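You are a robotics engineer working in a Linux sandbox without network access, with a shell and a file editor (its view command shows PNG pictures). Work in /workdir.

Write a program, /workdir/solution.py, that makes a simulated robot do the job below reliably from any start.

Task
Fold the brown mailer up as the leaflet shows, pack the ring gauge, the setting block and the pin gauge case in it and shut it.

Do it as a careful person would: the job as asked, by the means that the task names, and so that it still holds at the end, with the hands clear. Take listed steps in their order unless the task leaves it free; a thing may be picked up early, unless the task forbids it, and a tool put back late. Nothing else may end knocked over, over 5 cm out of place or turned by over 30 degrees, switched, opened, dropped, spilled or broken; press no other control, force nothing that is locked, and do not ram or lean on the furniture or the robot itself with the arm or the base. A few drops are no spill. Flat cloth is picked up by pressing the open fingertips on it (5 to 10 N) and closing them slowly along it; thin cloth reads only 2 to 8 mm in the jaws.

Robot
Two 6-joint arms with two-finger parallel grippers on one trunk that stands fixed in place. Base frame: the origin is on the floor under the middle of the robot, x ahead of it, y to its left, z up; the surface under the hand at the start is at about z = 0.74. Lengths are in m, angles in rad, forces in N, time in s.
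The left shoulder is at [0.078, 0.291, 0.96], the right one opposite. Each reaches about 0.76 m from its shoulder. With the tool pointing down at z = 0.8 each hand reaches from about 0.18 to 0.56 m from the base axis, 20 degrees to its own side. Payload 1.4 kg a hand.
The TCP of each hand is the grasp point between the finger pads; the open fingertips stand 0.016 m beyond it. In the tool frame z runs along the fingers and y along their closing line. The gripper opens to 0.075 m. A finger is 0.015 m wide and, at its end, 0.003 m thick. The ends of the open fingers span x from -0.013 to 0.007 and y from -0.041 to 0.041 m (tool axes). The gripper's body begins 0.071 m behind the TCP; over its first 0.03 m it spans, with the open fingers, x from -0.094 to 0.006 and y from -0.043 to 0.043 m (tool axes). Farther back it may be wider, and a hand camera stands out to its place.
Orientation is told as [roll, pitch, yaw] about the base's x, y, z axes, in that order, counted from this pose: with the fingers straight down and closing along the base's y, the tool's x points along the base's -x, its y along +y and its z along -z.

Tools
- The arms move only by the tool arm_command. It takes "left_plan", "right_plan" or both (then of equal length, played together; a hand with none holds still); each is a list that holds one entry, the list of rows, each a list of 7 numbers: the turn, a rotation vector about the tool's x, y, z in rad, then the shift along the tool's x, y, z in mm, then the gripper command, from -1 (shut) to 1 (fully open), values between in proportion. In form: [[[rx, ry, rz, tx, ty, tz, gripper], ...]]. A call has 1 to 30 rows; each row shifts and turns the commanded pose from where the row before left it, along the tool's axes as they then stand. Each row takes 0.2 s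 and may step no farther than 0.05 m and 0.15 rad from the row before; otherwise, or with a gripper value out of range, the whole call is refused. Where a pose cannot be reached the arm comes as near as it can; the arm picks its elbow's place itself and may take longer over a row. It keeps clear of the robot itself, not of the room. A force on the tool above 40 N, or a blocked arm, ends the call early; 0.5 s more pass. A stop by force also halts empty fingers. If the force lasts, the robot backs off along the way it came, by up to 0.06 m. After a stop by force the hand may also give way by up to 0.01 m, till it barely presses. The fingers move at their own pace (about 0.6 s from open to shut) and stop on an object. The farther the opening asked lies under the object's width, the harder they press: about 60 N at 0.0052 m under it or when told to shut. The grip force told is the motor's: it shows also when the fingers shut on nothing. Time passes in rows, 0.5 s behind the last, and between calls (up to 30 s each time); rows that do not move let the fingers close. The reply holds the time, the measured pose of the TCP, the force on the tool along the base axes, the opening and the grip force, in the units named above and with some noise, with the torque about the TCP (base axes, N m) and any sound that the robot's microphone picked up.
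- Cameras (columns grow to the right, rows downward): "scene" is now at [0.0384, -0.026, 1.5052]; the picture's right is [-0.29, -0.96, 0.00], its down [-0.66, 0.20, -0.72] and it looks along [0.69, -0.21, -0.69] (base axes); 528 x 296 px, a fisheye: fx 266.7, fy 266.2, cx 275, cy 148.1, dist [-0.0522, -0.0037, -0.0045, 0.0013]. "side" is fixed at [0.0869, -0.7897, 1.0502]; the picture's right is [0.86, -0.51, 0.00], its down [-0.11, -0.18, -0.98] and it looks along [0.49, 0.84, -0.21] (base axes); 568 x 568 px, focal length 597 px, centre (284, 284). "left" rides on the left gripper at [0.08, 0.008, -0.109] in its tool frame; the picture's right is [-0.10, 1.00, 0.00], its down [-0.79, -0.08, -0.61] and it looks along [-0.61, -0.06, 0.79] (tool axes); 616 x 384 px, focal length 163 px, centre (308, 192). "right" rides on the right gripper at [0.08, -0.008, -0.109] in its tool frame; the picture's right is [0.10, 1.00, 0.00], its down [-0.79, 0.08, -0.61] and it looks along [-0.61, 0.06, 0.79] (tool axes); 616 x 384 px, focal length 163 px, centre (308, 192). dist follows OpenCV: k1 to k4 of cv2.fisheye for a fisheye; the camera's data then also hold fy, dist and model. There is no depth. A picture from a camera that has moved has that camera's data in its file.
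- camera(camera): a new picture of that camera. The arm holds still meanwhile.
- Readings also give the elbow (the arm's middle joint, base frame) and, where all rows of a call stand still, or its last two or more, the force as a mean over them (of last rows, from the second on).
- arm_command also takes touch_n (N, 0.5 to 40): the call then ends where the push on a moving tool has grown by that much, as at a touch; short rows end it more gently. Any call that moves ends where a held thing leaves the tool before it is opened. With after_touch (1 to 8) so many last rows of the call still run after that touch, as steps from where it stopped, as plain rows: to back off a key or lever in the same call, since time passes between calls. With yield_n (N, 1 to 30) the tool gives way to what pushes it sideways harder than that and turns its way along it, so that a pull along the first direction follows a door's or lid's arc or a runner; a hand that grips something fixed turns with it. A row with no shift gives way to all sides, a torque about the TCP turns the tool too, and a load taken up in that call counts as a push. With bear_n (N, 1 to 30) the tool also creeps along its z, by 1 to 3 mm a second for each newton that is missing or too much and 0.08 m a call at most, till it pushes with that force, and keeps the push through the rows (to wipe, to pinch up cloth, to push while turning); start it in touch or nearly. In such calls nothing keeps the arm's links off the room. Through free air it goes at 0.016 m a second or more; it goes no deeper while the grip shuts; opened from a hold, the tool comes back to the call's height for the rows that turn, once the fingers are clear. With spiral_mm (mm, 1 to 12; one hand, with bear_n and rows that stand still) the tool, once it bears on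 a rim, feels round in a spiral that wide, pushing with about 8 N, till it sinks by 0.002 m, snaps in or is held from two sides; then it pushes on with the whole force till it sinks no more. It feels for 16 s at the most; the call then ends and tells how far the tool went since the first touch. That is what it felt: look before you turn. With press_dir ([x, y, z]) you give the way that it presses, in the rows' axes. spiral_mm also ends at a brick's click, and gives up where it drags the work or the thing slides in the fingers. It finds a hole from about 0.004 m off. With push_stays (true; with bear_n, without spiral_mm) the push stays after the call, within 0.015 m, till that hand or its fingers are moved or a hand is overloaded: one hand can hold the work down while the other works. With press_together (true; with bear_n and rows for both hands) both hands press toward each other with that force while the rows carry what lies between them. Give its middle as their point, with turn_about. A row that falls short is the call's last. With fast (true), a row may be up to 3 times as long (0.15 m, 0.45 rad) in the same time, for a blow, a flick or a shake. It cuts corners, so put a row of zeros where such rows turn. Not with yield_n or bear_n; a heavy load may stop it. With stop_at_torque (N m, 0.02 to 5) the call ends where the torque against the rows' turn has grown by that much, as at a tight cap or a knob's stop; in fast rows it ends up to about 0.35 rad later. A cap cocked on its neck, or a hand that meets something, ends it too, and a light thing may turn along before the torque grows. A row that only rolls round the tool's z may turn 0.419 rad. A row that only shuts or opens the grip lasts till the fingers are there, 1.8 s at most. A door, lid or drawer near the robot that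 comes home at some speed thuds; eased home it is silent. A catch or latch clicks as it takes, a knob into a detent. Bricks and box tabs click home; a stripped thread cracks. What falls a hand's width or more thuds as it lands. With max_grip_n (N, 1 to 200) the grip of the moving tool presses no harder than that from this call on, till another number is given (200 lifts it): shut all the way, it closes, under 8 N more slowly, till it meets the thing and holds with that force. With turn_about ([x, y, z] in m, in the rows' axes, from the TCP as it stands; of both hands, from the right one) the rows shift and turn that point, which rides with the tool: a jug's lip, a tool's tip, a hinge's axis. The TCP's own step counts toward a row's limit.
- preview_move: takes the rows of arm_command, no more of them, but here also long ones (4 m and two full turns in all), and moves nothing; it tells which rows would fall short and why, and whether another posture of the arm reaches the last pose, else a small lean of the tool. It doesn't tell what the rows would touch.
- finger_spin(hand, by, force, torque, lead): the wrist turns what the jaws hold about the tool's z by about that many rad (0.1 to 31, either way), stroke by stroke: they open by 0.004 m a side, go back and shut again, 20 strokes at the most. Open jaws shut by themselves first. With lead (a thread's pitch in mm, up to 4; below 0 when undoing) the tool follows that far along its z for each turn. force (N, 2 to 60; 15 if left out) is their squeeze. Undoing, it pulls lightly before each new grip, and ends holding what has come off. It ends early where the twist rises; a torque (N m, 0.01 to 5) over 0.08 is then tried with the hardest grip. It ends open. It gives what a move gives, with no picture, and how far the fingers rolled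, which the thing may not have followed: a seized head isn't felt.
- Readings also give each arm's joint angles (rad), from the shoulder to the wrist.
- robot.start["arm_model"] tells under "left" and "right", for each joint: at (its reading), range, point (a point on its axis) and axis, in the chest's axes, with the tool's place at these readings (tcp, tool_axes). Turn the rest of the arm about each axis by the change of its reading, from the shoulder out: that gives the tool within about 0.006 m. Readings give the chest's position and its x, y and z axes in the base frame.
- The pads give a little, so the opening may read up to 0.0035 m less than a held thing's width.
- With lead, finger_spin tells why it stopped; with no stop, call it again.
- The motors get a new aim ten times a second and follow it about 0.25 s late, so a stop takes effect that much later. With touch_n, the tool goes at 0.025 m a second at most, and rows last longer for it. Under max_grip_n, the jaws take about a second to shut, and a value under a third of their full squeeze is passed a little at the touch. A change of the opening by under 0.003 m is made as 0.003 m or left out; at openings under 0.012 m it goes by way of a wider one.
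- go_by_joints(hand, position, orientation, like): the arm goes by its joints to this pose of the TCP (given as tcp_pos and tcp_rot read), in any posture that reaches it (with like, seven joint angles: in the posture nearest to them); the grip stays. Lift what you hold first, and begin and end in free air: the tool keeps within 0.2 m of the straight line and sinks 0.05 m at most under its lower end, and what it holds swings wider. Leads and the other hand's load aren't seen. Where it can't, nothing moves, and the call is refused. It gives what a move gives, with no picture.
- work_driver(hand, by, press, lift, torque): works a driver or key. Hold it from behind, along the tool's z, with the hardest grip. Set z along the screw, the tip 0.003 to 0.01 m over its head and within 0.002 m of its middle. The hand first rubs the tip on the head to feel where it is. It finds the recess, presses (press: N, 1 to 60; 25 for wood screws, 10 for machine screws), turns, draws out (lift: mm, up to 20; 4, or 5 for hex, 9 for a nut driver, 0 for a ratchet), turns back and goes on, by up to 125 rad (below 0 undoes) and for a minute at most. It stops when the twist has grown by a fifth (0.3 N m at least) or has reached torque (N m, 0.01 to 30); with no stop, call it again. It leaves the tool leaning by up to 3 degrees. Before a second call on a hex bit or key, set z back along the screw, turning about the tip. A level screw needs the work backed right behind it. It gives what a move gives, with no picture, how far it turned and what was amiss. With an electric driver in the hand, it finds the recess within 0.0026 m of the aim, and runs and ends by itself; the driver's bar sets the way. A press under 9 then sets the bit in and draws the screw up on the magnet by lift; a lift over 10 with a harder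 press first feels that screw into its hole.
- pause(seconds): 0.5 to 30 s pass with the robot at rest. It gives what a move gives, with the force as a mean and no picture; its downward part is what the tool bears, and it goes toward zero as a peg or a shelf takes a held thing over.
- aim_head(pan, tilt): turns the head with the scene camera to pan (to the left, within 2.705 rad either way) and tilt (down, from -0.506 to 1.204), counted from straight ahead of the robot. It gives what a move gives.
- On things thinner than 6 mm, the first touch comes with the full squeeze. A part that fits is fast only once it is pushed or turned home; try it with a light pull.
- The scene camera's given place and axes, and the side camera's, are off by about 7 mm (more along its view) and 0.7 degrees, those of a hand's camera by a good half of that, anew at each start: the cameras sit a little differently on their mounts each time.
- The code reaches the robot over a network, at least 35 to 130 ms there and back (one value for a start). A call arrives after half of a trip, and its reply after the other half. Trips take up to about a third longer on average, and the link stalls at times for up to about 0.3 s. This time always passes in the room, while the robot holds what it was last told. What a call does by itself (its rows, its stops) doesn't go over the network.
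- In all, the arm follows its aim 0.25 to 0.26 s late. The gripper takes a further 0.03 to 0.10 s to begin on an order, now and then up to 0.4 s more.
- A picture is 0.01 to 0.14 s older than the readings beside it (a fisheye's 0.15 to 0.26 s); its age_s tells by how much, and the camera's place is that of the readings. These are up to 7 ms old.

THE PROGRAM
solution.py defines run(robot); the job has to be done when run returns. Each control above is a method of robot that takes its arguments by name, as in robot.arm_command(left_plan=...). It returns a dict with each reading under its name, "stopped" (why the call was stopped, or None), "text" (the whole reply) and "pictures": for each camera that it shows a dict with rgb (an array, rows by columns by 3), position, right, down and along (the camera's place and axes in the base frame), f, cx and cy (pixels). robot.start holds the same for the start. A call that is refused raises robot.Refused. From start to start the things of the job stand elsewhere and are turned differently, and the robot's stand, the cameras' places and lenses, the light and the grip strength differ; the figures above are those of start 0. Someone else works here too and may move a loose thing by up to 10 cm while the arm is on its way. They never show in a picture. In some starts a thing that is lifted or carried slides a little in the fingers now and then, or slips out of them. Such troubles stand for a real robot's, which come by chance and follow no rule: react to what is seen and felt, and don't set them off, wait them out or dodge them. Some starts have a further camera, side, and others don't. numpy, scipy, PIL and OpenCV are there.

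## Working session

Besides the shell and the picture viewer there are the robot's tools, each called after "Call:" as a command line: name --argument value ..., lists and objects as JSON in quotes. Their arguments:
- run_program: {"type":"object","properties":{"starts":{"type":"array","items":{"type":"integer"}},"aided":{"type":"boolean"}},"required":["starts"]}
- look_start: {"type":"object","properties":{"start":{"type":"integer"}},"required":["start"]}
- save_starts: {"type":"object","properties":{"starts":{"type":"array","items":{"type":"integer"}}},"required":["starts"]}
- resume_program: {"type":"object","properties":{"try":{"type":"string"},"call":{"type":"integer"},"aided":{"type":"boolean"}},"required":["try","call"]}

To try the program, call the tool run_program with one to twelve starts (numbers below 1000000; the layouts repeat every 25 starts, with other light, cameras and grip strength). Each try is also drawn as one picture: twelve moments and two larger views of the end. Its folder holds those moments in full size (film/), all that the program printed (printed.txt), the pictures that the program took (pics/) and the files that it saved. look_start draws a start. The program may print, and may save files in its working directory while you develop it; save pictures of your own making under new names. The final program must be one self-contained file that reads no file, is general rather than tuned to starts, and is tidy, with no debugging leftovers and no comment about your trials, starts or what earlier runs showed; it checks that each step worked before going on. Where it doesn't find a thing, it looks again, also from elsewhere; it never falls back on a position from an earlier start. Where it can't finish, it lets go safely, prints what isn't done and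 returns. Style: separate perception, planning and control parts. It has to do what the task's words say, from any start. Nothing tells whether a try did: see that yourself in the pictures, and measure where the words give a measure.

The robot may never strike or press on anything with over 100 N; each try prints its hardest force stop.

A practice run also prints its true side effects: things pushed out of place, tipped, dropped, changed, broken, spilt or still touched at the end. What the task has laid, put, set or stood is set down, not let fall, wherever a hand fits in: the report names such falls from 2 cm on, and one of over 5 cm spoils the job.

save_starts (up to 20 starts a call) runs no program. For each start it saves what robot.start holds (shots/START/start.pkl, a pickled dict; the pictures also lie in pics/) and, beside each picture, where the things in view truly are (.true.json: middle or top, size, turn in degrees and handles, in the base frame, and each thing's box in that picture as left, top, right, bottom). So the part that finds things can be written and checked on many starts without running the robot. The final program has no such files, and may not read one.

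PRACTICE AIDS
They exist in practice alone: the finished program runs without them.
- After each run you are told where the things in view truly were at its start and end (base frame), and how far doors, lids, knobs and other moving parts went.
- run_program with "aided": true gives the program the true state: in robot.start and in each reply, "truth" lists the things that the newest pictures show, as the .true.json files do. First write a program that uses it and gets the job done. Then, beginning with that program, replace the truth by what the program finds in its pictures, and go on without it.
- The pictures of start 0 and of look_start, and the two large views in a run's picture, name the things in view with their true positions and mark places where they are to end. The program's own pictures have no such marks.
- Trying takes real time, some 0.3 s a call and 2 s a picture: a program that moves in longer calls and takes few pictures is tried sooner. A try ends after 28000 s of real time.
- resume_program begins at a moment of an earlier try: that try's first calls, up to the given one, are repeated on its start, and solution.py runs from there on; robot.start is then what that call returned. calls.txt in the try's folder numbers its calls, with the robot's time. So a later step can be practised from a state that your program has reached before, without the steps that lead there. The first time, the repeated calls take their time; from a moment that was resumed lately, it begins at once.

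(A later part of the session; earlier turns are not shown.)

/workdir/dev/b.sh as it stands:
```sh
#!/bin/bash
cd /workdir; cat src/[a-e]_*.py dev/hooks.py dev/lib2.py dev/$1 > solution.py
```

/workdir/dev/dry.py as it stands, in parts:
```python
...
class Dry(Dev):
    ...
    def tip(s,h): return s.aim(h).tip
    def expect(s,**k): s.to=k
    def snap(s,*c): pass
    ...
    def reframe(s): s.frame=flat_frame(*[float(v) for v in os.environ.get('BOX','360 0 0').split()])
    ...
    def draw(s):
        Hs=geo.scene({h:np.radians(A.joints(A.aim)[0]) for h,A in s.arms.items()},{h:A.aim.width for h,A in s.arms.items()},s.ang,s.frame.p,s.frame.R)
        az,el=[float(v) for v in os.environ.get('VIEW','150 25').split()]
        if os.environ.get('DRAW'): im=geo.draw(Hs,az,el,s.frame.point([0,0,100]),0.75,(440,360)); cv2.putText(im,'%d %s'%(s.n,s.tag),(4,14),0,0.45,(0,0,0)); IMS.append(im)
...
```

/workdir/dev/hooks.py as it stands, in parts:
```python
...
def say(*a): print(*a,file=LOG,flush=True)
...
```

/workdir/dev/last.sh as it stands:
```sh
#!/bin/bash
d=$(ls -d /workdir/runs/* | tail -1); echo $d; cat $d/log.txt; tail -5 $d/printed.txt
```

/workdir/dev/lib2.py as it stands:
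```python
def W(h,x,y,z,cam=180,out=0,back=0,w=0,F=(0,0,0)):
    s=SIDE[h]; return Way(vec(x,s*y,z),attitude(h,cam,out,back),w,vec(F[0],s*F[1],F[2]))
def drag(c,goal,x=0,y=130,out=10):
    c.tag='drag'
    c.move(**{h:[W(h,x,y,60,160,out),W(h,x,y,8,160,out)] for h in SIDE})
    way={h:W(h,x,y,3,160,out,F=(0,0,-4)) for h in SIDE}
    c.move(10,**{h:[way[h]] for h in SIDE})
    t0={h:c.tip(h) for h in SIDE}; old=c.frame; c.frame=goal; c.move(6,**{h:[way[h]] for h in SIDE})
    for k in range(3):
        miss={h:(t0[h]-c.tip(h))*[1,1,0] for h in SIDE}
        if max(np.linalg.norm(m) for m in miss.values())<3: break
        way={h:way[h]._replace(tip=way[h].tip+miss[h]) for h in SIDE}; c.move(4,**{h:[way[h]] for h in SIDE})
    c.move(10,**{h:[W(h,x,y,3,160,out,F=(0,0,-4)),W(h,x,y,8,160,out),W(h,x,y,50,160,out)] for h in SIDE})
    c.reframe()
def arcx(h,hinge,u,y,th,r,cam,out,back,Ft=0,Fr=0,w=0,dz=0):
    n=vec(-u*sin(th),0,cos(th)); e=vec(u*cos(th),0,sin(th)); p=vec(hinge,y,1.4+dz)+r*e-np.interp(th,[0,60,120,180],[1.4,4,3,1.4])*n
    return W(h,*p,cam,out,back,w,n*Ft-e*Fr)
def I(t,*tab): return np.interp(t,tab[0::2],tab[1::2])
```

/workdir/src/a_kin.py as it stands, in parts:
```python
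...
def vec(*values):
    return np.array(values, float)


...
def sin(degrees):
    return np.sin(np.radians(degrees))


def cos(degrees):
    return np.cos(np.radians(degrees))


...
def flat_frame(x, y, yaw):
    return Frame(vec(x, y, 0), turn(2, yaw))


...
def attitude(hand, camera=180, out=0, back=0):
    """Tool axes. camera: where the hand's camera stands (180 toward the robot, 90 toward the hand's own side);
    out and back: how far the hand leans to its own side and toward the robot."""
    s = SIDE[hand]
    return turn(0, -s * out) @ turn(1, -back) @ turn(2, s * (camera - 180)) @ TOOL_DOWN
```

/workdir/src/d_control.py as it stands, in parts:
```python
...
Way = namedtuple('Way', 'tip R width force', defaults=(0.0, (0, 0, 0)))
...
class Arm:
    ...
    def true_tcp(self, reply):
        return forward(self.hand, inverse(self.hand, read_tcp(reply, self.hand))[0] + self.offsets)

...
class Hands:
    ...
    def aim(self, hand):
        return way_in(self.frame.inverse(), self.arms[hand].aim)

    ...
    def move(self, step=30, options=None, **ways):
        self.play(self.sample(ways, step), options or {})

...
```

Call:
resume_program --try "016_start2" --call 7 --aided true

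```text
start 2: the program ran to its end; ended at 104 s after 39 calls; force stops 0; side effects: mailer is still touched; picture: runs/018_start2/film.png
truly, at the start (base frame, m): brown mailer middle [0.389, 0.031, 0.741], turned -88.0 degrees; ring gauge middle [0.727, 0.368, 0.748], turned -105.0 degrees; brown mailer inside top [0.393, 0.031, 0.743], turned -88.0 degrees; setting block middle [0.535, 0.274, 0.748], turned 149.0 degrees; pin gauge case middle [0.511, -0.377, 0.748], turned -105.0 degrees; brown mailer right front ear middle [0.297, -0.1, 0.741], turned to -0.0 degrees (shut 90.0, open 0.0); brown mailer front wall middle [0.292, 0.027, 0.741], turned to 0.0 degrees (shut 90.0, open 0.0); brown mailer right outer wall middle [0.394, -0.109, 0.741], turned to -0.0 degrees (shut 90.0, open 0.0); brown mailer right wall top middle [0.396, -0.149, 0.741], turned to 0.0 degrees (shut 90.0, open 0.0); brown mailer right inner wall middle [0.397, -0.188, 0.741], turned to 0.0 degrees (shut 90.0, open 0.0); brown mailer right back ear middle [0.491, -0.093, 0.741], turned to 0.0 degrees (shut 90.0, open 0.0); brown mailer left front ear middle [0.288, 0.155, 0.741], turned to -0.0 degrees (shut 90.0, open 0.0); brown mailer back wall middle [0.488, 0.034, 0.741], turned to -0.0 degrees (shut 90.0, open 0.0); brown mailer left inner wall middle [0.382, 0.25, 0.741], turned to 0.0 degrees (shut 90.0, open 0.0); brown mailer left outer wall middle [0.385, 0.171, 0.741], turned to 0.0 degrees (shut 90.0, open 0.0); brown mailer left wall top middle [0.383, 0.211, 0.741], turned to 0.0 degrees (shut 90.0, open 0.0)
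truly, at the end (base frame, m): brown mailer middle [0.423, 0.006, 0.741], turned -78.0 degrees; ring gauge middle [0.727, 0.368, 0.748], turned -105.0 degrees; brown mailer inside top [0.426, 0.007, 0.743], turned -78.0 degrees; setting block middle [0.535, 0.274, 0.748], turned 149.0 degrees; pin gauge case middle [0.511, -0.377, 0.748], turned -105.0 degrees; brown mailer front wall middle [0.327, -0.014, 0.741], turned to 0.0 degrees (shut 90.0, open 0.0); brown mailer left outer wall middle [0.394, 0.143, 0.742], turned to 0.3 degrees (shut 90.0, open 0.0); brown mailer left front ear middle [0.302, 0.111, 0.742], turned to 0.0 degrees (shut 90.0, open 0.0); brown mailer left wall top middle [0.386, 0.182, 0.742], turned to -0.1 degrees (shut 90.0, open 0.0); brown mailer back wall middle [0.519, 0.026, 0.741], turned to 0.0 degrees (shut 90.0, open 0.0); brown mailer right front ear middle [0.354, -0.139, 0.742], turned to 0.0 degrees (shut 90.0, open 0.0); brown mailer left back ear middle [0.491, 0.15, 0.742], turned to 0.2 degrees (shut 90.0, open 0.0); brown mailer left inner wall middle [0.378, 0.22, 0.742], turned to -0.1 degrees (shut 90.0, open 0.0); brown mailer right outer wall middle [0.451, -0.131, 0.742], turned to 0.2 degrees (shut 90.0, open 0.0); brown mailer lid middle [0.613, 0.045, 0.742], turned to -0.0 degrees (shut 90.0, open 0.0); brown mailer left lid wing middle [0.589, 0.162, 0.742], turned to 0.2 degrees (shut 90.0, open 0.0)
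truly, parts that move: brown mailer right front ear turns from 90 (shut) to 0 (open) degrees: -0 at the start, -0 to -0 on the way, 0 at the end; brown mailer front wall turns from 90 (shut) to 0 (open) degrees: 0 at the start, 0 to 11.4 on the way, 0 at the end; brown mailer right outer wall turns from 90 (shut) to 0 (open) degrees: -0 at the start, -0 to 0.2 on the way, 0.2 at the end; brown mailer right wall top turns from 90 (shut) to 0 (open) degrees: 0 at the start, -0.1 to 0.1 on the way, -0.1 at the end; brown mailer right inner wall turns from 90 (shut) to 0 (open) degrees: 0 at the start, 0 to 0 on the way, -0 at the end; brown mailer right back ear turns from 90 (shut) to 0 (open) degrees: 0 at the start, 0 to 0 on the way, 0 at the end; brown mailer left front ear turns from 90 (shut) to 0 (open) degrees: -0 at the start, -0 to -0 on the way, 0 at the end; brown mailer back wall turns from 90 (shut) to 0 (open) degrees: -0 at the start, -0 to -0 on the way, 0 at the end
```

```bash
cd /workdir/dev; ./last.sh
```

```text
/workdir/runs/018_start2
        box (401 5 1) z1 t0 
restored /workdir/runs/016_start2/states.pkl 7
#8 16s  | l (0 50 8) err(-4 0 -2) F(-1 0 2) w0.0
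#9 18s  | l (0 50 3) err(-9 1 -5) F(4 3 21) w0.0
        box (401 5 1) z0 t0 
#12 27s b4 F7 w70 | r (-98 -25 17) err(6 -5 -1) F(-5 -1 -3) w71.1
        box (402 5 1) z0 t0 F=10
#15 34s b4 F10 w70 | r (-98 -25 17) err(40 0 9) F(1 2 -2) w70.6
        box (407 4 4) z0 t0 
#18 40s b8 F7 w70 | r (-99 -25 20) err(5 -3 -1) F(-6 0 -4) w71.1
        box (408 4 4) z0 t0 F=10
#21 47s b8 F10 w70 | r (-99 -25 20) err(54 9 21) F(0 0 -1) w70.6
        box (413 5 7) z0 t0 
#24 54s b4 F5 w70 | r (-98 -25 17) err(19 2 4) F(1 1 -3) w70.6
#27 60s b7 F7 w30 | r (-118 -25 17) err(5 -2 1) F(-4 1 -5) w30.9
        box (413 4 7) z0 t0 F=11
#30 67s b7 F10 w30 | r (-118 -25 17) err(59 12 25) F(-1 -1 -1) w30.4
        box (418 5 9) z0 t0 
#33 74s b12 F10 w30 | r (-119 -25 18) err(51 10 20) F(2 2 -2) w30.4
        box (422 6 11) z0 t0 
#36 81s b14 F7 w70 | r (-99 -25 23) err(5 -2 0) F(-7 -1 -4) w70.0
        box (422 6 11) z0 t0 F=11
#39 88s b12 F10 w0 | r (-136 -25 14) err(62 18 29) F(0 0 -1) w0.0
        box (422 6 11) z0 t0 
#42 95s b8 F10 w0 | r (-136 -25 14) err(66 19 27) F(0 0 -2) w0.0
        box (423 6 12) z0 t0 
#45 101s b16 F10 w0 | r (-136 -25 14) err(63 18 34) F(1 1 -2) w0.0
```

```bash
cd /workdir/dev; cat > exp2.py <<'E'
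def experiment(c):
    c.reframe(); H,K='left','right'; N=16
    c.move(**{H:[W(H,0,50,50,170,35),W(H,0,50,8,170,35)]})
    c.move(10,**{H:[W(H,0,50,3,170,35,F=(0,0,-N)),W(H,0,50,3,170,35,F=(-4,0,-N))]})
    for back,Fr,w,Fz in [(7,10,70,3),(7,10,70,7),(7,13,70,8)]:
        c.tag='b%d F%d w%d'%(back,Fr,w); c.reframe()
        def P(th,r,Fz,Fr,dz=0):
            a=arcx(K,-61.5,-1,25,th,r,90,0,back,0,Fr,w,dz); off=vec(cos(back),0,sin(back))*(w/2 if w else -3)
            return a._replace(force=a.force+[0,0,-Fz],tip=a.tip+off)
        c.move(6,**{K:[P(0,79,0,0,20),P(0,79,0,0),P(0,79,Fz,0)]})
        for p in [P(0,75,Fz,Fr/2),P(0,73,Fz,Fr),P(0,73,Fz/2,Fr),P(0,73,0,Fr),P(3,73,0.,Fr),P(6,73,-0.5,Fr),P(12,73,-1,Fr)]:
            c.move(6,**{K:[p]}); R=c.frame.R.T@c.arms[K].true_tcp(c.reply).R; say('          lean %.1f %.1f'%(np.degrees(np.arcsin(R[0,2])),np.degrees(np.arcsin(R[1,2]))))
            if c.tip(K)[0]-p.tip[0]>25: break
        c.move(10,**{K:[P(12,73,0,0),P(12,90,0,0),P(12,90,0,0,10)]})
E
./b.sh exp2.py; BOX="405 0 0" python3 dry.py
```

```text
          lean 2.4 0.6
          lean 2.4 0.6
          lean 2.4 0.6
          lean 2.4 0.6
          lean 2.4 0.6
          lean 2.4 0.6
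          lean 2.4 0.6
          lean 2.4 0.6
          lean 2.4 0.6
          lean 2.4 0.6
          lean 2.4 0.6
          lean 2.4 0.6
          lean 2.4 0.6
          lean 2.4 0.6
          lean 2.4 0.6
          lean 2.4 0.6
          lean 2.4 0.6
          lean 2.4 0.6
          lean 2.4 0.6
          lean 2.4 0.6
          lean 2.4 0.6
```

Call:
resume_program --try "016_start2" --call 7 --aided true

```text
start 2: the program ran to its end; ended at 57 s after 30 calls; force stops 0; side effects: mailer is still touched; picture: runs/019_start2/film.png
truly, at the start (base frame, m): brown mailer middle [0.389, 0.031, 0.741], turned -88.0 degrees; ring gauge middle [0.727, 0.368, 0.748], turned -105.0 degrees; brown mailer inside top [0.393, 0.031, 0.743], turned -88.0 degrees; setting block middle [0.535, 0.274, 0.748], turned 149.0 degrees; pin gauge case middle [0.511, -0.377, 0.748], turned -105.0 degrees; brown mailer right front ear middle [0.297, -0.1, 0.741], turned to -0.0 degrees (shut 90.0, open 0.0); brown mailer front wall middle [0.292, 0.027, 0.741], turned to 0.0 degrees (shut 90.0, open 0.0); brown mailer right outer wall middle [0.394, -0.109, 0.741], turned to -0.0 degrees (shut 90.0, open 0.0); brown mailer right wall top middle [0.396, -0.149, 0.741], turned to 0.0 degrees (shut 90.0, open 0.0); brown mailer right inner wall middle [0.397, -0.188, 0.741], turned to 0.0 degrees (shut 90.0, open 0.0); brown mailer right back ear middle [0.491, -0.093, 0.741], turned to 0.0 degrees (shut 90.0, open 0.0); brown mailer left front ear middle [0.288, 0.155, 0.741], turned to -0.0 degrees (shut 90.0, open 0.0); brown mailer back wall middle [0.488, 0.034, 0.741], turned to -0.0 degrees (shut 90.0, open 0.0); brown mailer left inner wall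 middle [0.382, 0.25, 0.741], turned to 0.0 degrees (shut 90.0, open 0.0); brown mailer left outer wall middle [0.385, 0.171, 0.741], turned to 0.0 degrees (shut 90.0, open 0.0); brown mailer left wall top middle [0.383, 0.211, 0.741], turned to 0.0 degrees (shut 90.0, open 0.0)
truly, at the end (base frame, m): brown mailer middle [0.408, 0.004, 0.741], turned -85.0 degrees; ring gauge middle [0.727, 0.368, 0.748], turned -105.0 degrees; brown mailer inside top [0.412, 0.004, 0.743], turned -85.0 degrees; setting block middle [0.535, 0.274, 0.748], turned 149.0 degrees; pin gauge case middle [0.511, -0.377, 0.748], turned -105.0 degrees; brown mailer front wall middle [0.311, -0.005, 0.742], turned to 0.0 degrees (shut 90.0, open 0.0); brown mailer left outer wall middle [0.396, 0.143, 0.741], turned to 0.0 degrees (shut 90.0, open 0.0); brown mailer left front ear middle [0.301, 0.122, 0.742], turned to 0.0 degrees (shut 90.0, open 0.0); brown mailer right front ear middle [0.323, -0.132, 0.742], turned to 0.0 degrees (shut 90.0, open 0.0); brown mailer back wall middle [0.506, 0.013, 0.741], turned to 0.0 degrees (shut 90.0, open 0.0); brown mailer left wall top middle [0.392, 0.183, 0.742], turned to 0.1 degrees (shut 90.0, open 0.0); brown mailer left back ear middle [0.493, 0.14, 0.742], turned to 0.1 degrees (shut 90.0, open 0.0); brown mailer left inner wall middle [0.389, 0.222, 0.742], turned to -0.0 degrees (shut 90.0, open 0.0); brown mailer right outer wall middle [0.421, -0.136, 0.742], turned to 0.3 degrees (shut 90.0, open 0.0); brown mailer right wall top middle [0.424, -0.175, 0.742], turned to -0.1 degrees (shut 90.0, open 0.0); brown mailer lid middle [0.602, 0.021, 0.742], turned to -0.0 degrees (shut 90.0, open 0.0)
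truly, parts that move: brown mailer right front ear turns from 90 (shut) to 0 (open) degrees: -0 at the start, -0 to -0 on the way, 0 at the end; brown mailer front wall turns from 90 (shut) to 0 (open) degrees: 0 at the start, 0 to 12.3 on the way, 0 at the end; brown mailer right outer wall turns from 90 (shut) to 0 (open) degrees: -0 at the start, -0 to 0.5 on the way, 0.3 at the end; brown mailer right wall top turns from 90 (shut) to 0 (open) degrees: 0 at the start, -0.1 to 0.1 on the way, -0.1 at the end; brown mailer right inner wall turns from 90 (shut) to 0 (open) degrees: 0 at the start, 0 to 0 on the way, -0 at the end; brown mailer right back ear turns from 90 (shut) to 0 (open) degrees: 0 at the start, 0 to 0 on the way, 0 at the end; brown mailer left front ear turns from 90 (shut) to 0 (open) degrees: -0 at the start, -0 to -0 on the way, 0 at the end; brown mailer back wall turns from 90 (shut) to 0 (open) degrees: -0 at the start, -0 to -0 on the way, 0 at the end
```

```bash
cd /workdir/dev; ./last.sh
```

```text
/workdir/runs/019_start2
        box (401 5 1) z1 t0 
restored /workdir/runs/016_start2/states.pkl 7
#8 16s  | l (0 50 8) err(-4 0 -2) F(-1 0 2) w0.0
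#9 18s  | l (0 50 3) err(-12 1 -6) F(8 6 28) w0.0
        box (401 5 1) z0 t0 
#10 24s b7 F10 w70 | r (-106 -25 4) err(-2 -2 0) F(0 0 4) w70.4
#11 25s b7 F10 w70 | r (-106 -25 4) err(-2 -2 0) F(-1 0 9) w70.4
#12 26s b7 F10 w70 | r (-102 -25 4) err(5 -2 0) F(-6 -3 4) w70.7
          lean 7.4 -0.1
#13 27s b7 F10 w70 | r (-100 -25 4) err(7 -4 0) F(-13 -3 2) w71.2
        box (402 4 1) z0 t0 
          lean 6.8 -0.3
#14 28s b7 F10 w70 | r (-100 -25 4) err(7 -4 1) F(-8 2 0) w71.2
        box (402 4 2) z0 t0 
          lean 6.4 -0.1
#15 29s b7 F10 w70 | r (-100 -25 4) err(7 -4 1) F(-11 -3 0) w71.2
        box (402 4 2) z0 t0 F=1
          lean 6.4 -0.2
#16 30s b7 F10 w70 | r (-100 -25 8) err(7 -4 -1) F(-8 0 -2) w71.2
        box (403 4 2) z0 t0 F=1
          lean 6.4 -0.2
#17 30s b7 F10 w70 | r (-100 -25 12) err(8 -4 3) F(-8 0 -3) w71.2
        box (403 4 2) z0 t0 F=8
          lean 6.6 -0.1
#18 31s b7 F10 w70 | r (-99 -25 19) err(8 -4 0) F(-7 1 -3) w71.2
        box (403 4 2) z0 t0 F=11
          lean 6.7 -0.1
#19 33s b7 F10 w70 | r (-115 -25 32) err(-3 -3 -2) F(-1 0 -2) w70.6
        box (403 4 2) z0 t0 
#20 36s b7 F10 w70 | r (-106 -25 4) err(-1 -3 -1) F(-1 1 15) w70.2
#21 37s b7 F10 w70 | r (-102 -25 4) err(-3 -3 -1) F(-7 -2 12) w70.7
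          lean 5.9 -0.5
#22 38s b7 F10 w70 | r (-100 -25 4) err(5 -4 -1) F(-11 -3 7) w71.2
          lean 6.2 0.2
#23 39s b7 F10 w70 | r (-100 -25 4) err(5 -4 0) F(-10 -2 2) w71.2
          lean 6.0 0.2
#24 40s b7 F10 w70 | r (-100 -25 4) err(6 -4 2) F(-10 -1 -2) w71.2
        box (403 4 2) z0 t0 F=1
          lean 6.0 0.2
#25 41s b7 F10 w70 | r (-100 -25 8) err(6 -4 -2) F(-9 0 -2) w71.2
          lean 6.0 0.2
#26 42s b7 F10 w70 | r (-100 -25 12) err(7 -4 3) F(-7 2 -4) w71.2
        box (403 4 2) z0 t0 F=8
          lean 6.0 0.1
#27 43s b7 F10 w70 | r (-99 -25 19) err(6 -4 0) F(-8 1 -3) w71.2
        box (403 4 2) z0 t0 F=11
          lean 6.2 0.2
#28 45s b7 F10 w70 | r (-115 -25 32) err(-4 -3 -2) F(0 -1 -2) w70.6
        box (403 4 2) z0 t0 
#29 47s b7 F13 w70 | r (-106 -25 4) err(-2 -4 -1) F(0 1 16) w70.2
#30 48s b7 F13 w70 | r (-102 -25 4) err(-3 -3 -2) F(-9 -3 12) w71.1
          lean 5.1 0.2
#31 50s b7 F13 w70 | r (-100 -25 4) err(7 -4 -1) F(-11 1 6) w71.4
        box (404 4 3) z0 t0 
          lean 5.9 0.0
#32 51s b7 F13 w70 | r (-100 -25 4) err(8 -5 -1) F(-12 -2 0) w71.4
          lean 5.6 0.2
#33 52s b7 F13 w70 | r (-100 -25 4) err(11 -7 1) F(-10 1 -3) w71.6
        box (407 4 4) z0 t0 F=1
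          lean 6.3 -0.4
#34 52s b7 F13 w70 | r (-100 -25 8) err(11 -7 0) F(-11 -1 -2) w71.4
        box (407 4 4) z0 t0 F=2
          lean 6.3 -0.4
#35 53s b7 F13 w70 | r (-100 -25 12) err(12 -8 4) F(-9 1 -3) w71.4
        box (408 4 5) z0 t0 F=8
          lean 6.6 -0.3
#36 54s b7 F13 w70 | r (-99 -25 19) err(13 -9 2) F(-8 0 -3) w71.2
        box (408 4 5) z0 t0 F=12
          lean 6.8 -0.2
#37 57s b7 F13 w70 | r (-115 -25 32) err(-1 -4 -1) F(-1 -1 -2) w70.6
        box (408 4 5) z0 t0 
```

```bash
cd /workdir/dev; cat >> lib2.py <<'E'
def hold(c,h,x,y,cam,out,back=0,N=16,via=[]):
    c.move(**{h:via+[W(h,x,y,45,cam,out,back),W(h,x,y,8,cam,out,back)]})
    c.move(10,**{h:[W(h,x,y,3,cam,out,back,F=(0,0,-N))]})
def unhold(c,h,up=(0,0,50)):
    a=c.aim(h); c.move(15,**{h:[a._replace(force=vec(0,0,0)),a._replace(force=vec(0,0,0),tip=a.tip+[0,0,8]),a._replace(force=vec(0,0,0),tip=a.tip+up)]})
def edge_lift(c,h,hinge,u,L,cam,top,name,Fr=8.5,lean=7,w=70,gap=6,Ft=2.,curve=0):
    # hinge: point on the hinge line; u: flat direction of the flap (box frame)
    u=vec(*u,0); up=vec(0,0,1); R=Rotation.from_rotvec(np.radians(lean)*np.cross(up,u)).as_matrix()@attitude(h,cam)
    off=(-u*cos(lean)+up*sin(lean))*w/2
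    def P(th,r,Fz=0,Fr=0,Ft=0,dz=0):
        e=u*cos(th)+up*sin(th); n=up*cos(th)-u*sin(th)
        return Way(vec(*hinge,dz)+r*e+off,R,w,n*Ft-e*Fr-up*Fz)
    c.move(**{h:[P(0,L+gap,dz=60),P(0,L+gap,dz=8)]})
    c.move(5,**{h:[P(0,L+gap),P(0,L+gap,4)]+[P(0,L+gap*(1-k),4,Fr*k) for k in np.linspace(0,1,9)[1:]]+[P(0,L,4,Fr)]*2}); c.draw()
    c.move(5,**{h:[P(0,L,2,Fr),P(0,L,0,Fr),P(0,L,0,Fr)]+[P(t,L,0,Fr,Ft*t/15) for t in np.arange(2,15,2)]})
    c.expect(**{name:top}); c.move(5,**{h:[P(t,L-curve*(t/top)**2,0,I(t,20,Fr,50,4),I(t,15,Ft,60,Ft*1.3)) for t in np.arange(17,top+1,3)]}); c.draw()
    return P
E
cat > exp2.py <<'E'
def back1(c):
    c.tag='back1'; H,K='right','left'
    c.move(left=[W(K,60,150,90,90)]); hold(c,H,-15,-40,110,35,10)
    P=edge_lift(c,K,(61.5,128),(1,0),70.5,90,56,'B',gap=8); c.snap('side')
    c.expect(B=22); c.move(8,left=[P(t,70.5,0,3,1) for t in (45,35,25)]+[P(25,75),P(25,76,dz=15),P(25,70,dz=70)])
    unhold(c,H); c.reframe()
def back2(c):
    c.tag='back2'; H,K='right','left'
    c.move(left=[W(K,100,200,120,130,20),W(K,120,200,70,180,60)])
    hold(c,H,0,65,150,45,20)
    def P(t,y,out,Ft=0,r=62): return arcx(K,61.5,1,y,t,r,180,out,0,Ft)
    c.move(10,left=[W(K,122,180,45,180,62),W(K,122,135,22,180,64),W(K,122,92,12,180,64)]); c.draw(); c.snap('side')
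    for t0,t1 in [(20,50),(50,90),(90,140)]:
        c.expect(B=t1); c.move(6,left=[P(t,I(t,20,92,60,80),I(t,20,66,45,72,90,60,140,45),I(t,20,0,40,1.5,140,3),I(t,20,62,90,58)) for t in np.arange(t0+5,t1+1,5)]); c.draw()
    c.snap('side')
    unhold(c,H,(-30,-130,30))
    c.expect(B=178); c.move(6,left=[P(t,80,I(t,140,45,175,30),I(t,140,3,180,7),58) for t in np.arange(145,181,5)]); c.draw(); c.snap('side')
    c.expect(B=88); c.move(10,left=[P(t,80,I(t,90,60,175,30),0,58) for t in np.arange(180,74,-7)]+[W(K,85,200,70,180,60)]); c.snap('side'); c.reframe()
def experiment(c):
    c.frame=flat_frame(389.4,30.8,1.95); drag(c,flat_frame(365,0,0)); back1(c); back2(c)
E
./b.sh exp2.py; BOX="365 0 0" DRAW=1 VIEW="60 25" python3 dry.py
```

```text
6 back1 [12]: hands 6@9(-94 -43 -71)(-94 -14 -77)
11 back1 [14]: hands 0@5(-92 -58 -63)(-88 -43 -77); Lid l 7@13(-33 42 -15); Lw l 4@13(5 43 -12)
12 back1 [17]: hands 0@0(-81 -56 -50)(-94 -26 -77); Lid l -1@3(-39 49 -33); Lw l -1@7(-32 46 -25)
13 back1 [10]: hands 1@9(-87 -58 -55)(-94 -43 -77)
17 back2 [15]: Lbe l -1@12(7 10 -20); Lw l -1@13(-28 -8 -20)
18 back2 [8]: Lbe l -1@5(7 17 -38); Lw l -1@1(-53 -18 -47)
19 back2 [8]: B l 4@6(1 0 -12); Lbe l -1@7(4 9 -18); Lw l -1@7(4 -9 -18)
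20 back2 [10]: B l 4@0(1 0 -12); Lid l 6@1(5 -8 -12); Lbe l -1@1(5 8 -12); Lw l -1@0(7 -9 -48)
21 back2 [17]: B r -1@0(-29 0 -21); Lid r -1@0(-22 10 -40); Rbe r -1@7(-24 -8 -20); Rw r -1@8(-16 17 -38)
```

View /tmp/a.png

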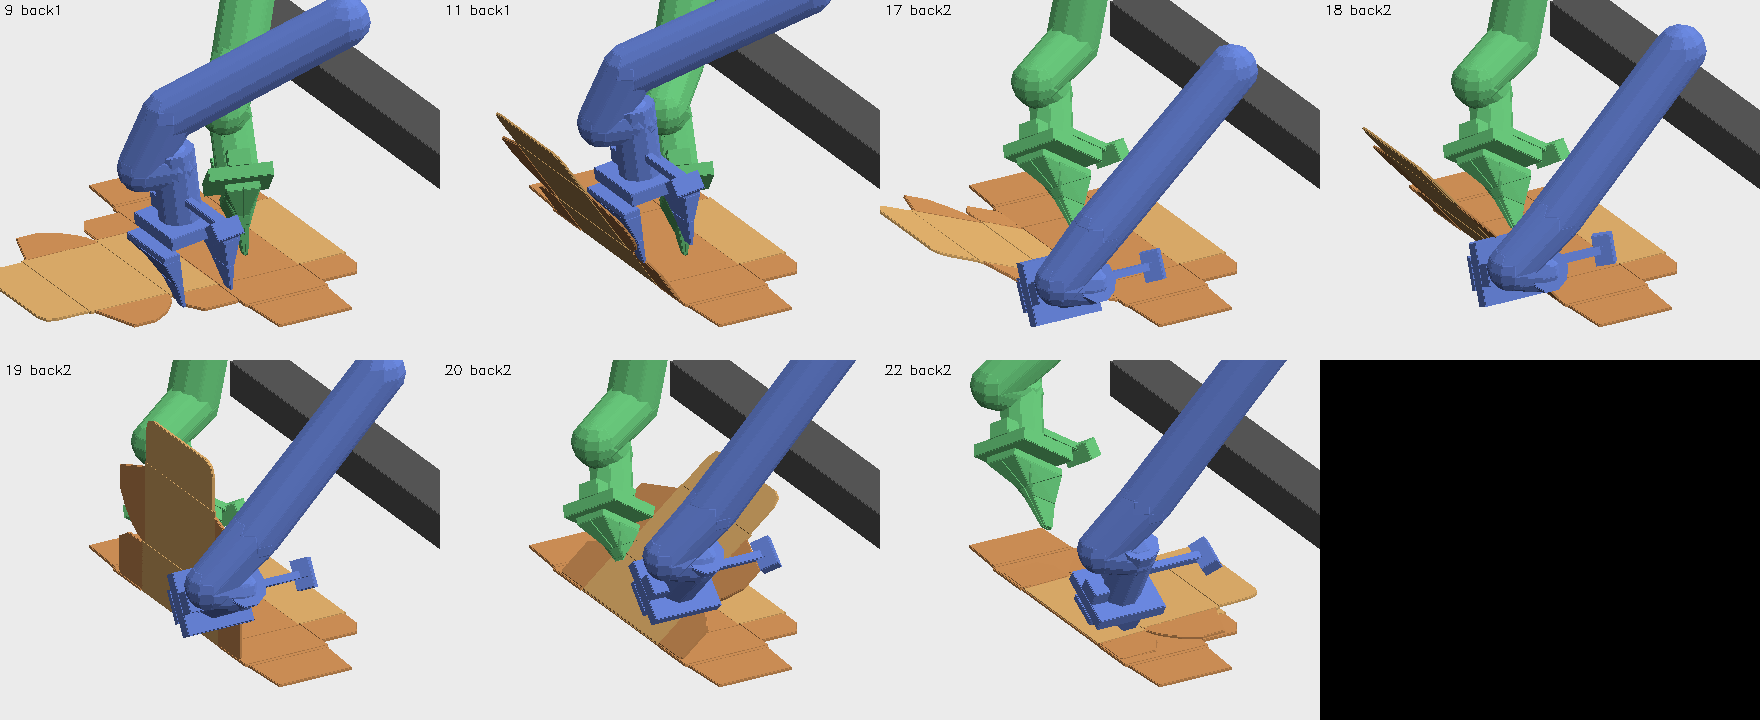

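```bash
cd /workdir; ls -la . src dev; cat src/a_kin.py src/d_control.py
```

```text
.:
total 52
drwxr-xr-x  8 agent agent  4096 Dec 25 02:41 .
drwxr-xr-x 22 root  root   4096 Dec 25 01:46 ..
drwxr-xr-x  2 agent agent  4096 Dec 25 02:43 dev
drwxr-xr-x  2 agent agent  4096 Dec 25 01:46 pics
drwxr-xr-x 20 agent agent  4096 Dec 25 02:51 runs
drwxr-xr-x 27 agent agent  4096 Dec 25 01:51 shots
-rw-r--r--  1 agent agent 17577 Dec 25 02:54 solution.py
drwxr-xr-x  2 agent agent  4096 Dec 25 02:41 src
drwxr-xr-x  3 agent agent  4096 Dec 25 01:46 start0

dev:
total 80812
drwxr-xr-x 2 agent agent     4096 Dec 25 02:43 .
drwxr-xr-x 8 agent agent     4096 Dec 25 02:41 ..
-rwxr-xr-x 1 agent agent       90 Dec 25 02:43 b.sh
-rw-r--r-- 1 agent agent     2383 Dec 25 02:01 calfit.py
-rw-r--r-- 1 agent agent     1049 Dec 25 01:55 cam.py
-rw-r--r-- 1 agent agent     2672 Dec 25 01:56 ctl0.py
-rw-r--r-- 1 agent agent     7191 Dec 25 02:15 ctl1.py
-rw-r--r-- 1 agent agent     2955 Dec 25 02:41 dry.py
-rw-r--r-- 1 agent agent      481 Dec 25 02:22 exp1.py
-rw-r--r-- 1 agent agent     1340 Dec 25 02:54 exp2.py
-rw-r--r-- 1 agent agent     1271 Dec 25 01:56 exp_cal.py
-rw-r--r-- 1 agent agent 34963486 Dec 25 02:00 fit_005_start2.pkl
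-rw-r--r-- 1 agent agent 34964222 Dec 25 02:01 fit_005_start3.pkl
-rw-r--r-- 1 agent agent     5067 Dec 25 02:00 flatfit.py
-rw-r--r-- 1 agent agent     6107 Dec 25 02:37 geo.py
-rw-r--r-- 1 agent agent     1491 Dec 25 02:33 handview.py
-rw-r--r-- 1 agent agent     4348 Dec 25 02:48 hooks.py
-rw-r--r-- 1 agent agent     1598 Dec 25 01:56 kin.py
-rwxr-xr-x 1 agent agent       98 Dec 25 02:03 last.sh
-rw-r--r-- 1 agent agent     1346 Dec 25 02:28 layouts.py
-rw-r--r-- 1 agent agent     2419 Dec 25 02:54 lib2.py
-rw-r--r-- 1 agent agent 12700928 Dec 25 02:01 mean.npy
-rw-r--r-- 1 agent agent     1577 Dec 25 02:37 probe.py
-rw-r--r-- 1 agent agent     1074 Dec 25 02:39 probe_an.py
-rw-r--r-- 1 agent agent      990 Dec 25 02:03 sheet.py
-rw-r--r-- 1 agent agent      827 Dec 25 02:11 stiff.py

src:
total 24
drwxr-xr-x 2 agent agent 4096 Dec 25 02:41 .
drwxr-xr-x 8 agent agent 4096 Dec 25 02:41 ..
-rw-r--r-- 1 agent agent 4417 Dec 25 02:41 a_kin.py
-rw-r--r-- 1 agent agent 5053 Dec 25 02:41 d_control.py
"""Folds the brown mailer, packs the three gauges into it and shuts it.

Lengths are in mm and angles in degrees unless a name says otherwise. The "table frame" is the base frame
lowered to the table top. The "box frame" lies under the middle of the mailer's base, x toward the lid.
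"""
from collections import namedtuple

import cv2
import numpy as np
from scipy.ndimage import map_coordinates
from scipy.optimize import least_squares
from scipy.spatial.transform import Rotation

TABLE_Z = 0.74
SIDE = {'left': 1, 'right': -1}
OTHER = {'left': 'right', 'right': 'left'}


class Trouble(Exception):
    """A step did not work."""


# ----------------------------------------------------------------------------------------------------------------
# Geometry of the robot
# ----------------------------------------------------------------------------------------------------------------

def vec(*values):
    return np.array(values, float)


def turn(axis, degrees):
    """Rotation matrix about a coordinate axis (0, 1 or 2)."""
    c, s = np.cos(np.radians(degrees)), np.sin(np.radians(degrees))
    i, j = (axis + 1) % 3, (axis + 2) % 3
    matrix = np.eye(3)
    matrix[i, i], matrix[i, j], matrix[j, i], matrix[j, j] = c, -s, s, c
    return matrix


def sin(degrees):
    return np.sin(np.radians(degrees))


def cos(degrees):
    return np.cos(np.radians(degrees))


def atan2(y, x):
    return np.degrees(np.arctan2(y, x))


def to_table(point_m):
    return (np.array(point_m, float) - [0, 0, TABLE_Z]) * 1000


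class Frame(namedtuple('Frame', 'p R')):
    """A position with its axes."""

    def point(self, local):
        return np.asarray(local) @ self.R.T + self.p

    def local(self, point):
        return (np.asarray(point) - self.p) @ self.R

    def then(self, inner):
        return Frame(self.point(inner.p), self.R @ inner.R)

    def inverse(self):
        return Frame(-self.p @ self.R, self.R.T)


def flat_frame(x, y, yaw):
    return Frame(vec(x, y, 0), turn(2, yaw))


TOOL_DOWN = np.diag([-1.0, 1.0, -1.0])
FINGERTIP = vec(0, 0, 16)
SHOULDER_LINK, UPPER_ARM, FOREARM, WRIST_LINK, FOREARM_BEND = 20.0, 264.0, 252.24, 74.0, 13.76
WRIST_TO_TCP = vec(44, 0, 166.3)
JOINT_LOW = vec(-148, -88, 2, -88, 2, -118)
JOINT_HIGH = vec(173, 118, 175, 88, 178, 118)


def shoulder(hand):
    return vec(60, 300 * SIDE[hand], 220)


def forward(hand, q):
    """The TCP's frame for six joint angles."""
    s, pitch, fore = SIDE[hand], q[1] + q[2] + q[3], q[1] + q[2] - FOREARM_BEND
    swing = turn(2, -s * q[0])
    out = SHOULDER_LINK + UPPER_ARM * sin(q[1]) + FOREARM * sin(fore) + WRIST_LINK * sin(pitch)
    up = UPPER_ARM * cos(q[1]) + FOREARM * cos(fore) + WRIST_LINK * cos(pitch)
    axes = swing @ turn(1, pitch) @ turn(0, -s * (q[4] - 90)) @ turn(2, -s * q[5])
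    return Frame(shoulder(hand) + swing @ [out, 0, up] + axes @ WRIST_TO_TCP, axes)


def inverse(hand, tcp):
    """The joint angles for a TCP frame, and how far they are from the nearest limit (negative: out of reach)."""
    s, wrist = SIDE[hand], tcp.p - tcp.R @ WRIST_TO_TCP - shoulder(hand)
    swing = atan2(wrist[1], wrist[0])
    axes = turn(2, -swing) @ tcp.R
    pitch = atan2(axes[0, 2], axes[2, 2]) % 360
    out = np.hypot(wrist[0], wrist[1]) - SHOULDER_LINK - WRIST_LINK * sin(pitch)
    up = wrist[2] - WRIST_LINK * cos(pitch)
    reach = np.hypot(out, up)
    elbow = np.degrees(np.arccos(np.clip((reach ** 2 - UPPER_ARM ** 2 - FOREARM ** 2) / (2 * UPPER_ARM * FOREARM), -1, 1)))
    lift = atan2(out, up) - atan2(FOREARM * sin(elbow), UPPER_ARM + FOREARM * cos(elbow))
    bend = np.degrees(np.arcsin(np.clip(-axes[1, 2], -1, 1)))
    q = vec(-s * swing, lift, elbow + FOREARM_BEND, pitch - lift - elbow - FOREARM_BEND, 90 - s * bend,
            -s * atan2(axes[1, 0], axes[1, 1]))
    return q, min((q - JOINT_LOW).min(), (JOINT_HIGH - q).min(), (UPPER_ARM + FOREARM - reach) / 2)


def read_tcp(reply, hand):
    axes = Rotation.from_euler('xyz', reply[hand + '_tcp_rot']).as_matrix() @ TOOL_DOWN
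    return Frame(to_table(reply[hand + '_tcp_pos']), axes)


def attitude(hand, camera=180, out=0, back=0):
    """Tool axes. camera: where the hand's camera stands (180 toward the robot, 90 toward the hand's own side);
    out and back: how far the hand leans to its own side and toward the robot."""
    s = SIDE[hand]
    return turn(0, -s * out) @ turn(1, -back) @ turn(2, s * (camera - 180)) @ TOOL_DOWN


# ----------------------------------------------------------------------------------------------------------------
# Control
# ----------------------------------------------------------------------------------------------------------------

JOINT_FRICTION = vec(0.3, 0.95, 0.75, 0.75, 0.6, 0.45)      # degrees that a joint trails its command
JOINT_STIFFNESS = vec(50, 50, 50, 13, 13, 11)               # N m per rad
OPEN = 75.0

# A waypoint: the point between the fingertips, the tool's axes, the opening and the force to press with.
Way = namedtuple('Way', 'tip R width force', defaults=(0.0, (0, 0, 0)))


def blend(a, b, part):
    spin = Rotation.from_matrix(a.R.T @ b.R).as_rotvec()
    return Way(a.tip + (b.tip - a.tip) * part, a.R @ Rotation.from_rotvec(spin * part).as_matrix(),
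               a.width + (b.width - a.width) * part, a.force + (b.force - a.force) * part)


def way_in(frame, way):
    """A waypoint given in a frame, told in that frame's parent."""
    return Way(frame.point(way.tip), frame.R @ way.R, float(way.width), frame.R @ np.array(way.force, float))


class Arm:
    """Turns the true poses wanted of one hand into rows for its soft, slightly misread joints."""

    def __init__(self, hand, reply):
        self.hand = hand
        self.offsets = np.zeros(6)
        self.restart(reply, 1000 * reply[hand + '_width'])

    def true_tcp(self, reply):
        return forward(self.hand, inverse(self.hand, read_tcp(reply, self.hand))[0] + self.offsets)

    def restart(self, reply, width):
        tcp = self.true_tcp(reply)
        self.command = read_tcp(reply, self.hand)
        self.aim = Way(tcp.point(FINGERTIP), tcp.R, width, np.zeros(3))
        self.lead = np.zeros(6)

    def joints(self, way):
        return inverse(self.hand, Frame(way.tip - way.R @ FINGERTIP, way.R))

    def give(self, q, force):
        """How far the joints give under a force at the fingertip."""
        if not force.any():
            return np.zeros(6)
        tip = forward(self.hand, q).point(FINGERTIP)
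        levers = [(forward(self.hand, q + 0.01 * e).point(FINGERTIP) - tip) / np.radians(0.01) for e in np.eye(6)]
        return np.degrees(np.array(levers) @ force / 1000 / JOINT_STIFFNESS)

    def row(self, way):
        q = self.joints(way)[0]
        self.lead = np.clip(self.lead + 2 * (q - self.joints(self.aim)[0]), -JOINT_FRICTION, JOINT_FRICTION)
        command = forward(self.hand, q - self.offsets + self.lead + self.give(q, way.force))
        step = self.command.inverse().then(command)
        self.command, self.aim = command, way
        grip = np.clip(2 * way.width / OPEN - 1, -1, 1)
        return [float(v) for v in (*Rotation.from_matrix(step.R).as_rotvec(), *step.p, grip)]


class Hands:
    """Moves both hands along waypoints given in the box frame."""

    def __init__(self, robot):
        self.robot = robot
        self.reply = robot.start
        self.arms = {hand: Arm(hand, self.reply) for hand in SIDE}
        self.frame = flat_frame(0, 0, 0)

    def aim(self, hand):
        return way_in(self.frame.inverse(), self.arms[hand].aim)

    def tip(self, hand):
        return self.frame.local(self.arms[hand].true_tcp(self.reply).point(FINGERTIP))

    def force(self, hand):
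        return np.array(self.reply[hand + '_wrist_force']) @ self.frame.R

    def width(self, hand):
        return 1000 * self.reply[hand + '_width']

    def sample(self, ways, step):
        """Splits the hands' waypoints, which are passed together, into steps of one row."""
        last = {hand: self.arms[hand].aim for hand in ways}
        path = []
        for k in range(max(map(len, ways.values()))):
            goal = {hand: way_in(self.frame, way[min(k, len(way) - 1)]) for hand, way in ways.items()}
            count = 1
            for hand in ways:
                a, b = last[hand], goal[hand]
                spin = np.degrees(Rotation.from_matrix(a.R.T @ b.R).magnitude())
                count = max(count, np.linalg.norm(b.tip - a.tip) / step, spin / min(6, 2 + step / 4),
                            np.linalg.norm(b.force - a.force) / 3, abs(b.width - a.width) / step / 2)
            count = int(np.ceil(count))
            path += [{hand: blend(last[hand], goal[hand], (i + 1) / count) for hand in ways} for i in range(count)]
            last = goal
        return path

    def move(self, step=30, options=None, **ways):
        self.play(self.sample(ways, step), options or {})

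    def play(self, path, options):
        for first in range(0, len(path), 30):
            plans = {hand + '_plan': [[self.arms[hand].row(point[hand]) for point in path[first:first + 30]]]
                     for hand in path[0]}
            self.reply = self.robot.arm_command(**plans, **options)
            if self.reply['stopped'] or 'out of reach' in self.reply['text']:
                for hand in path[0]:
                    self.arms[hand].restart(self.reply, self.arms[hand].aim.width)
                raise Trouble('a move fell short: %s' % (self.reply['stopped'] or 'out of reach'))
```

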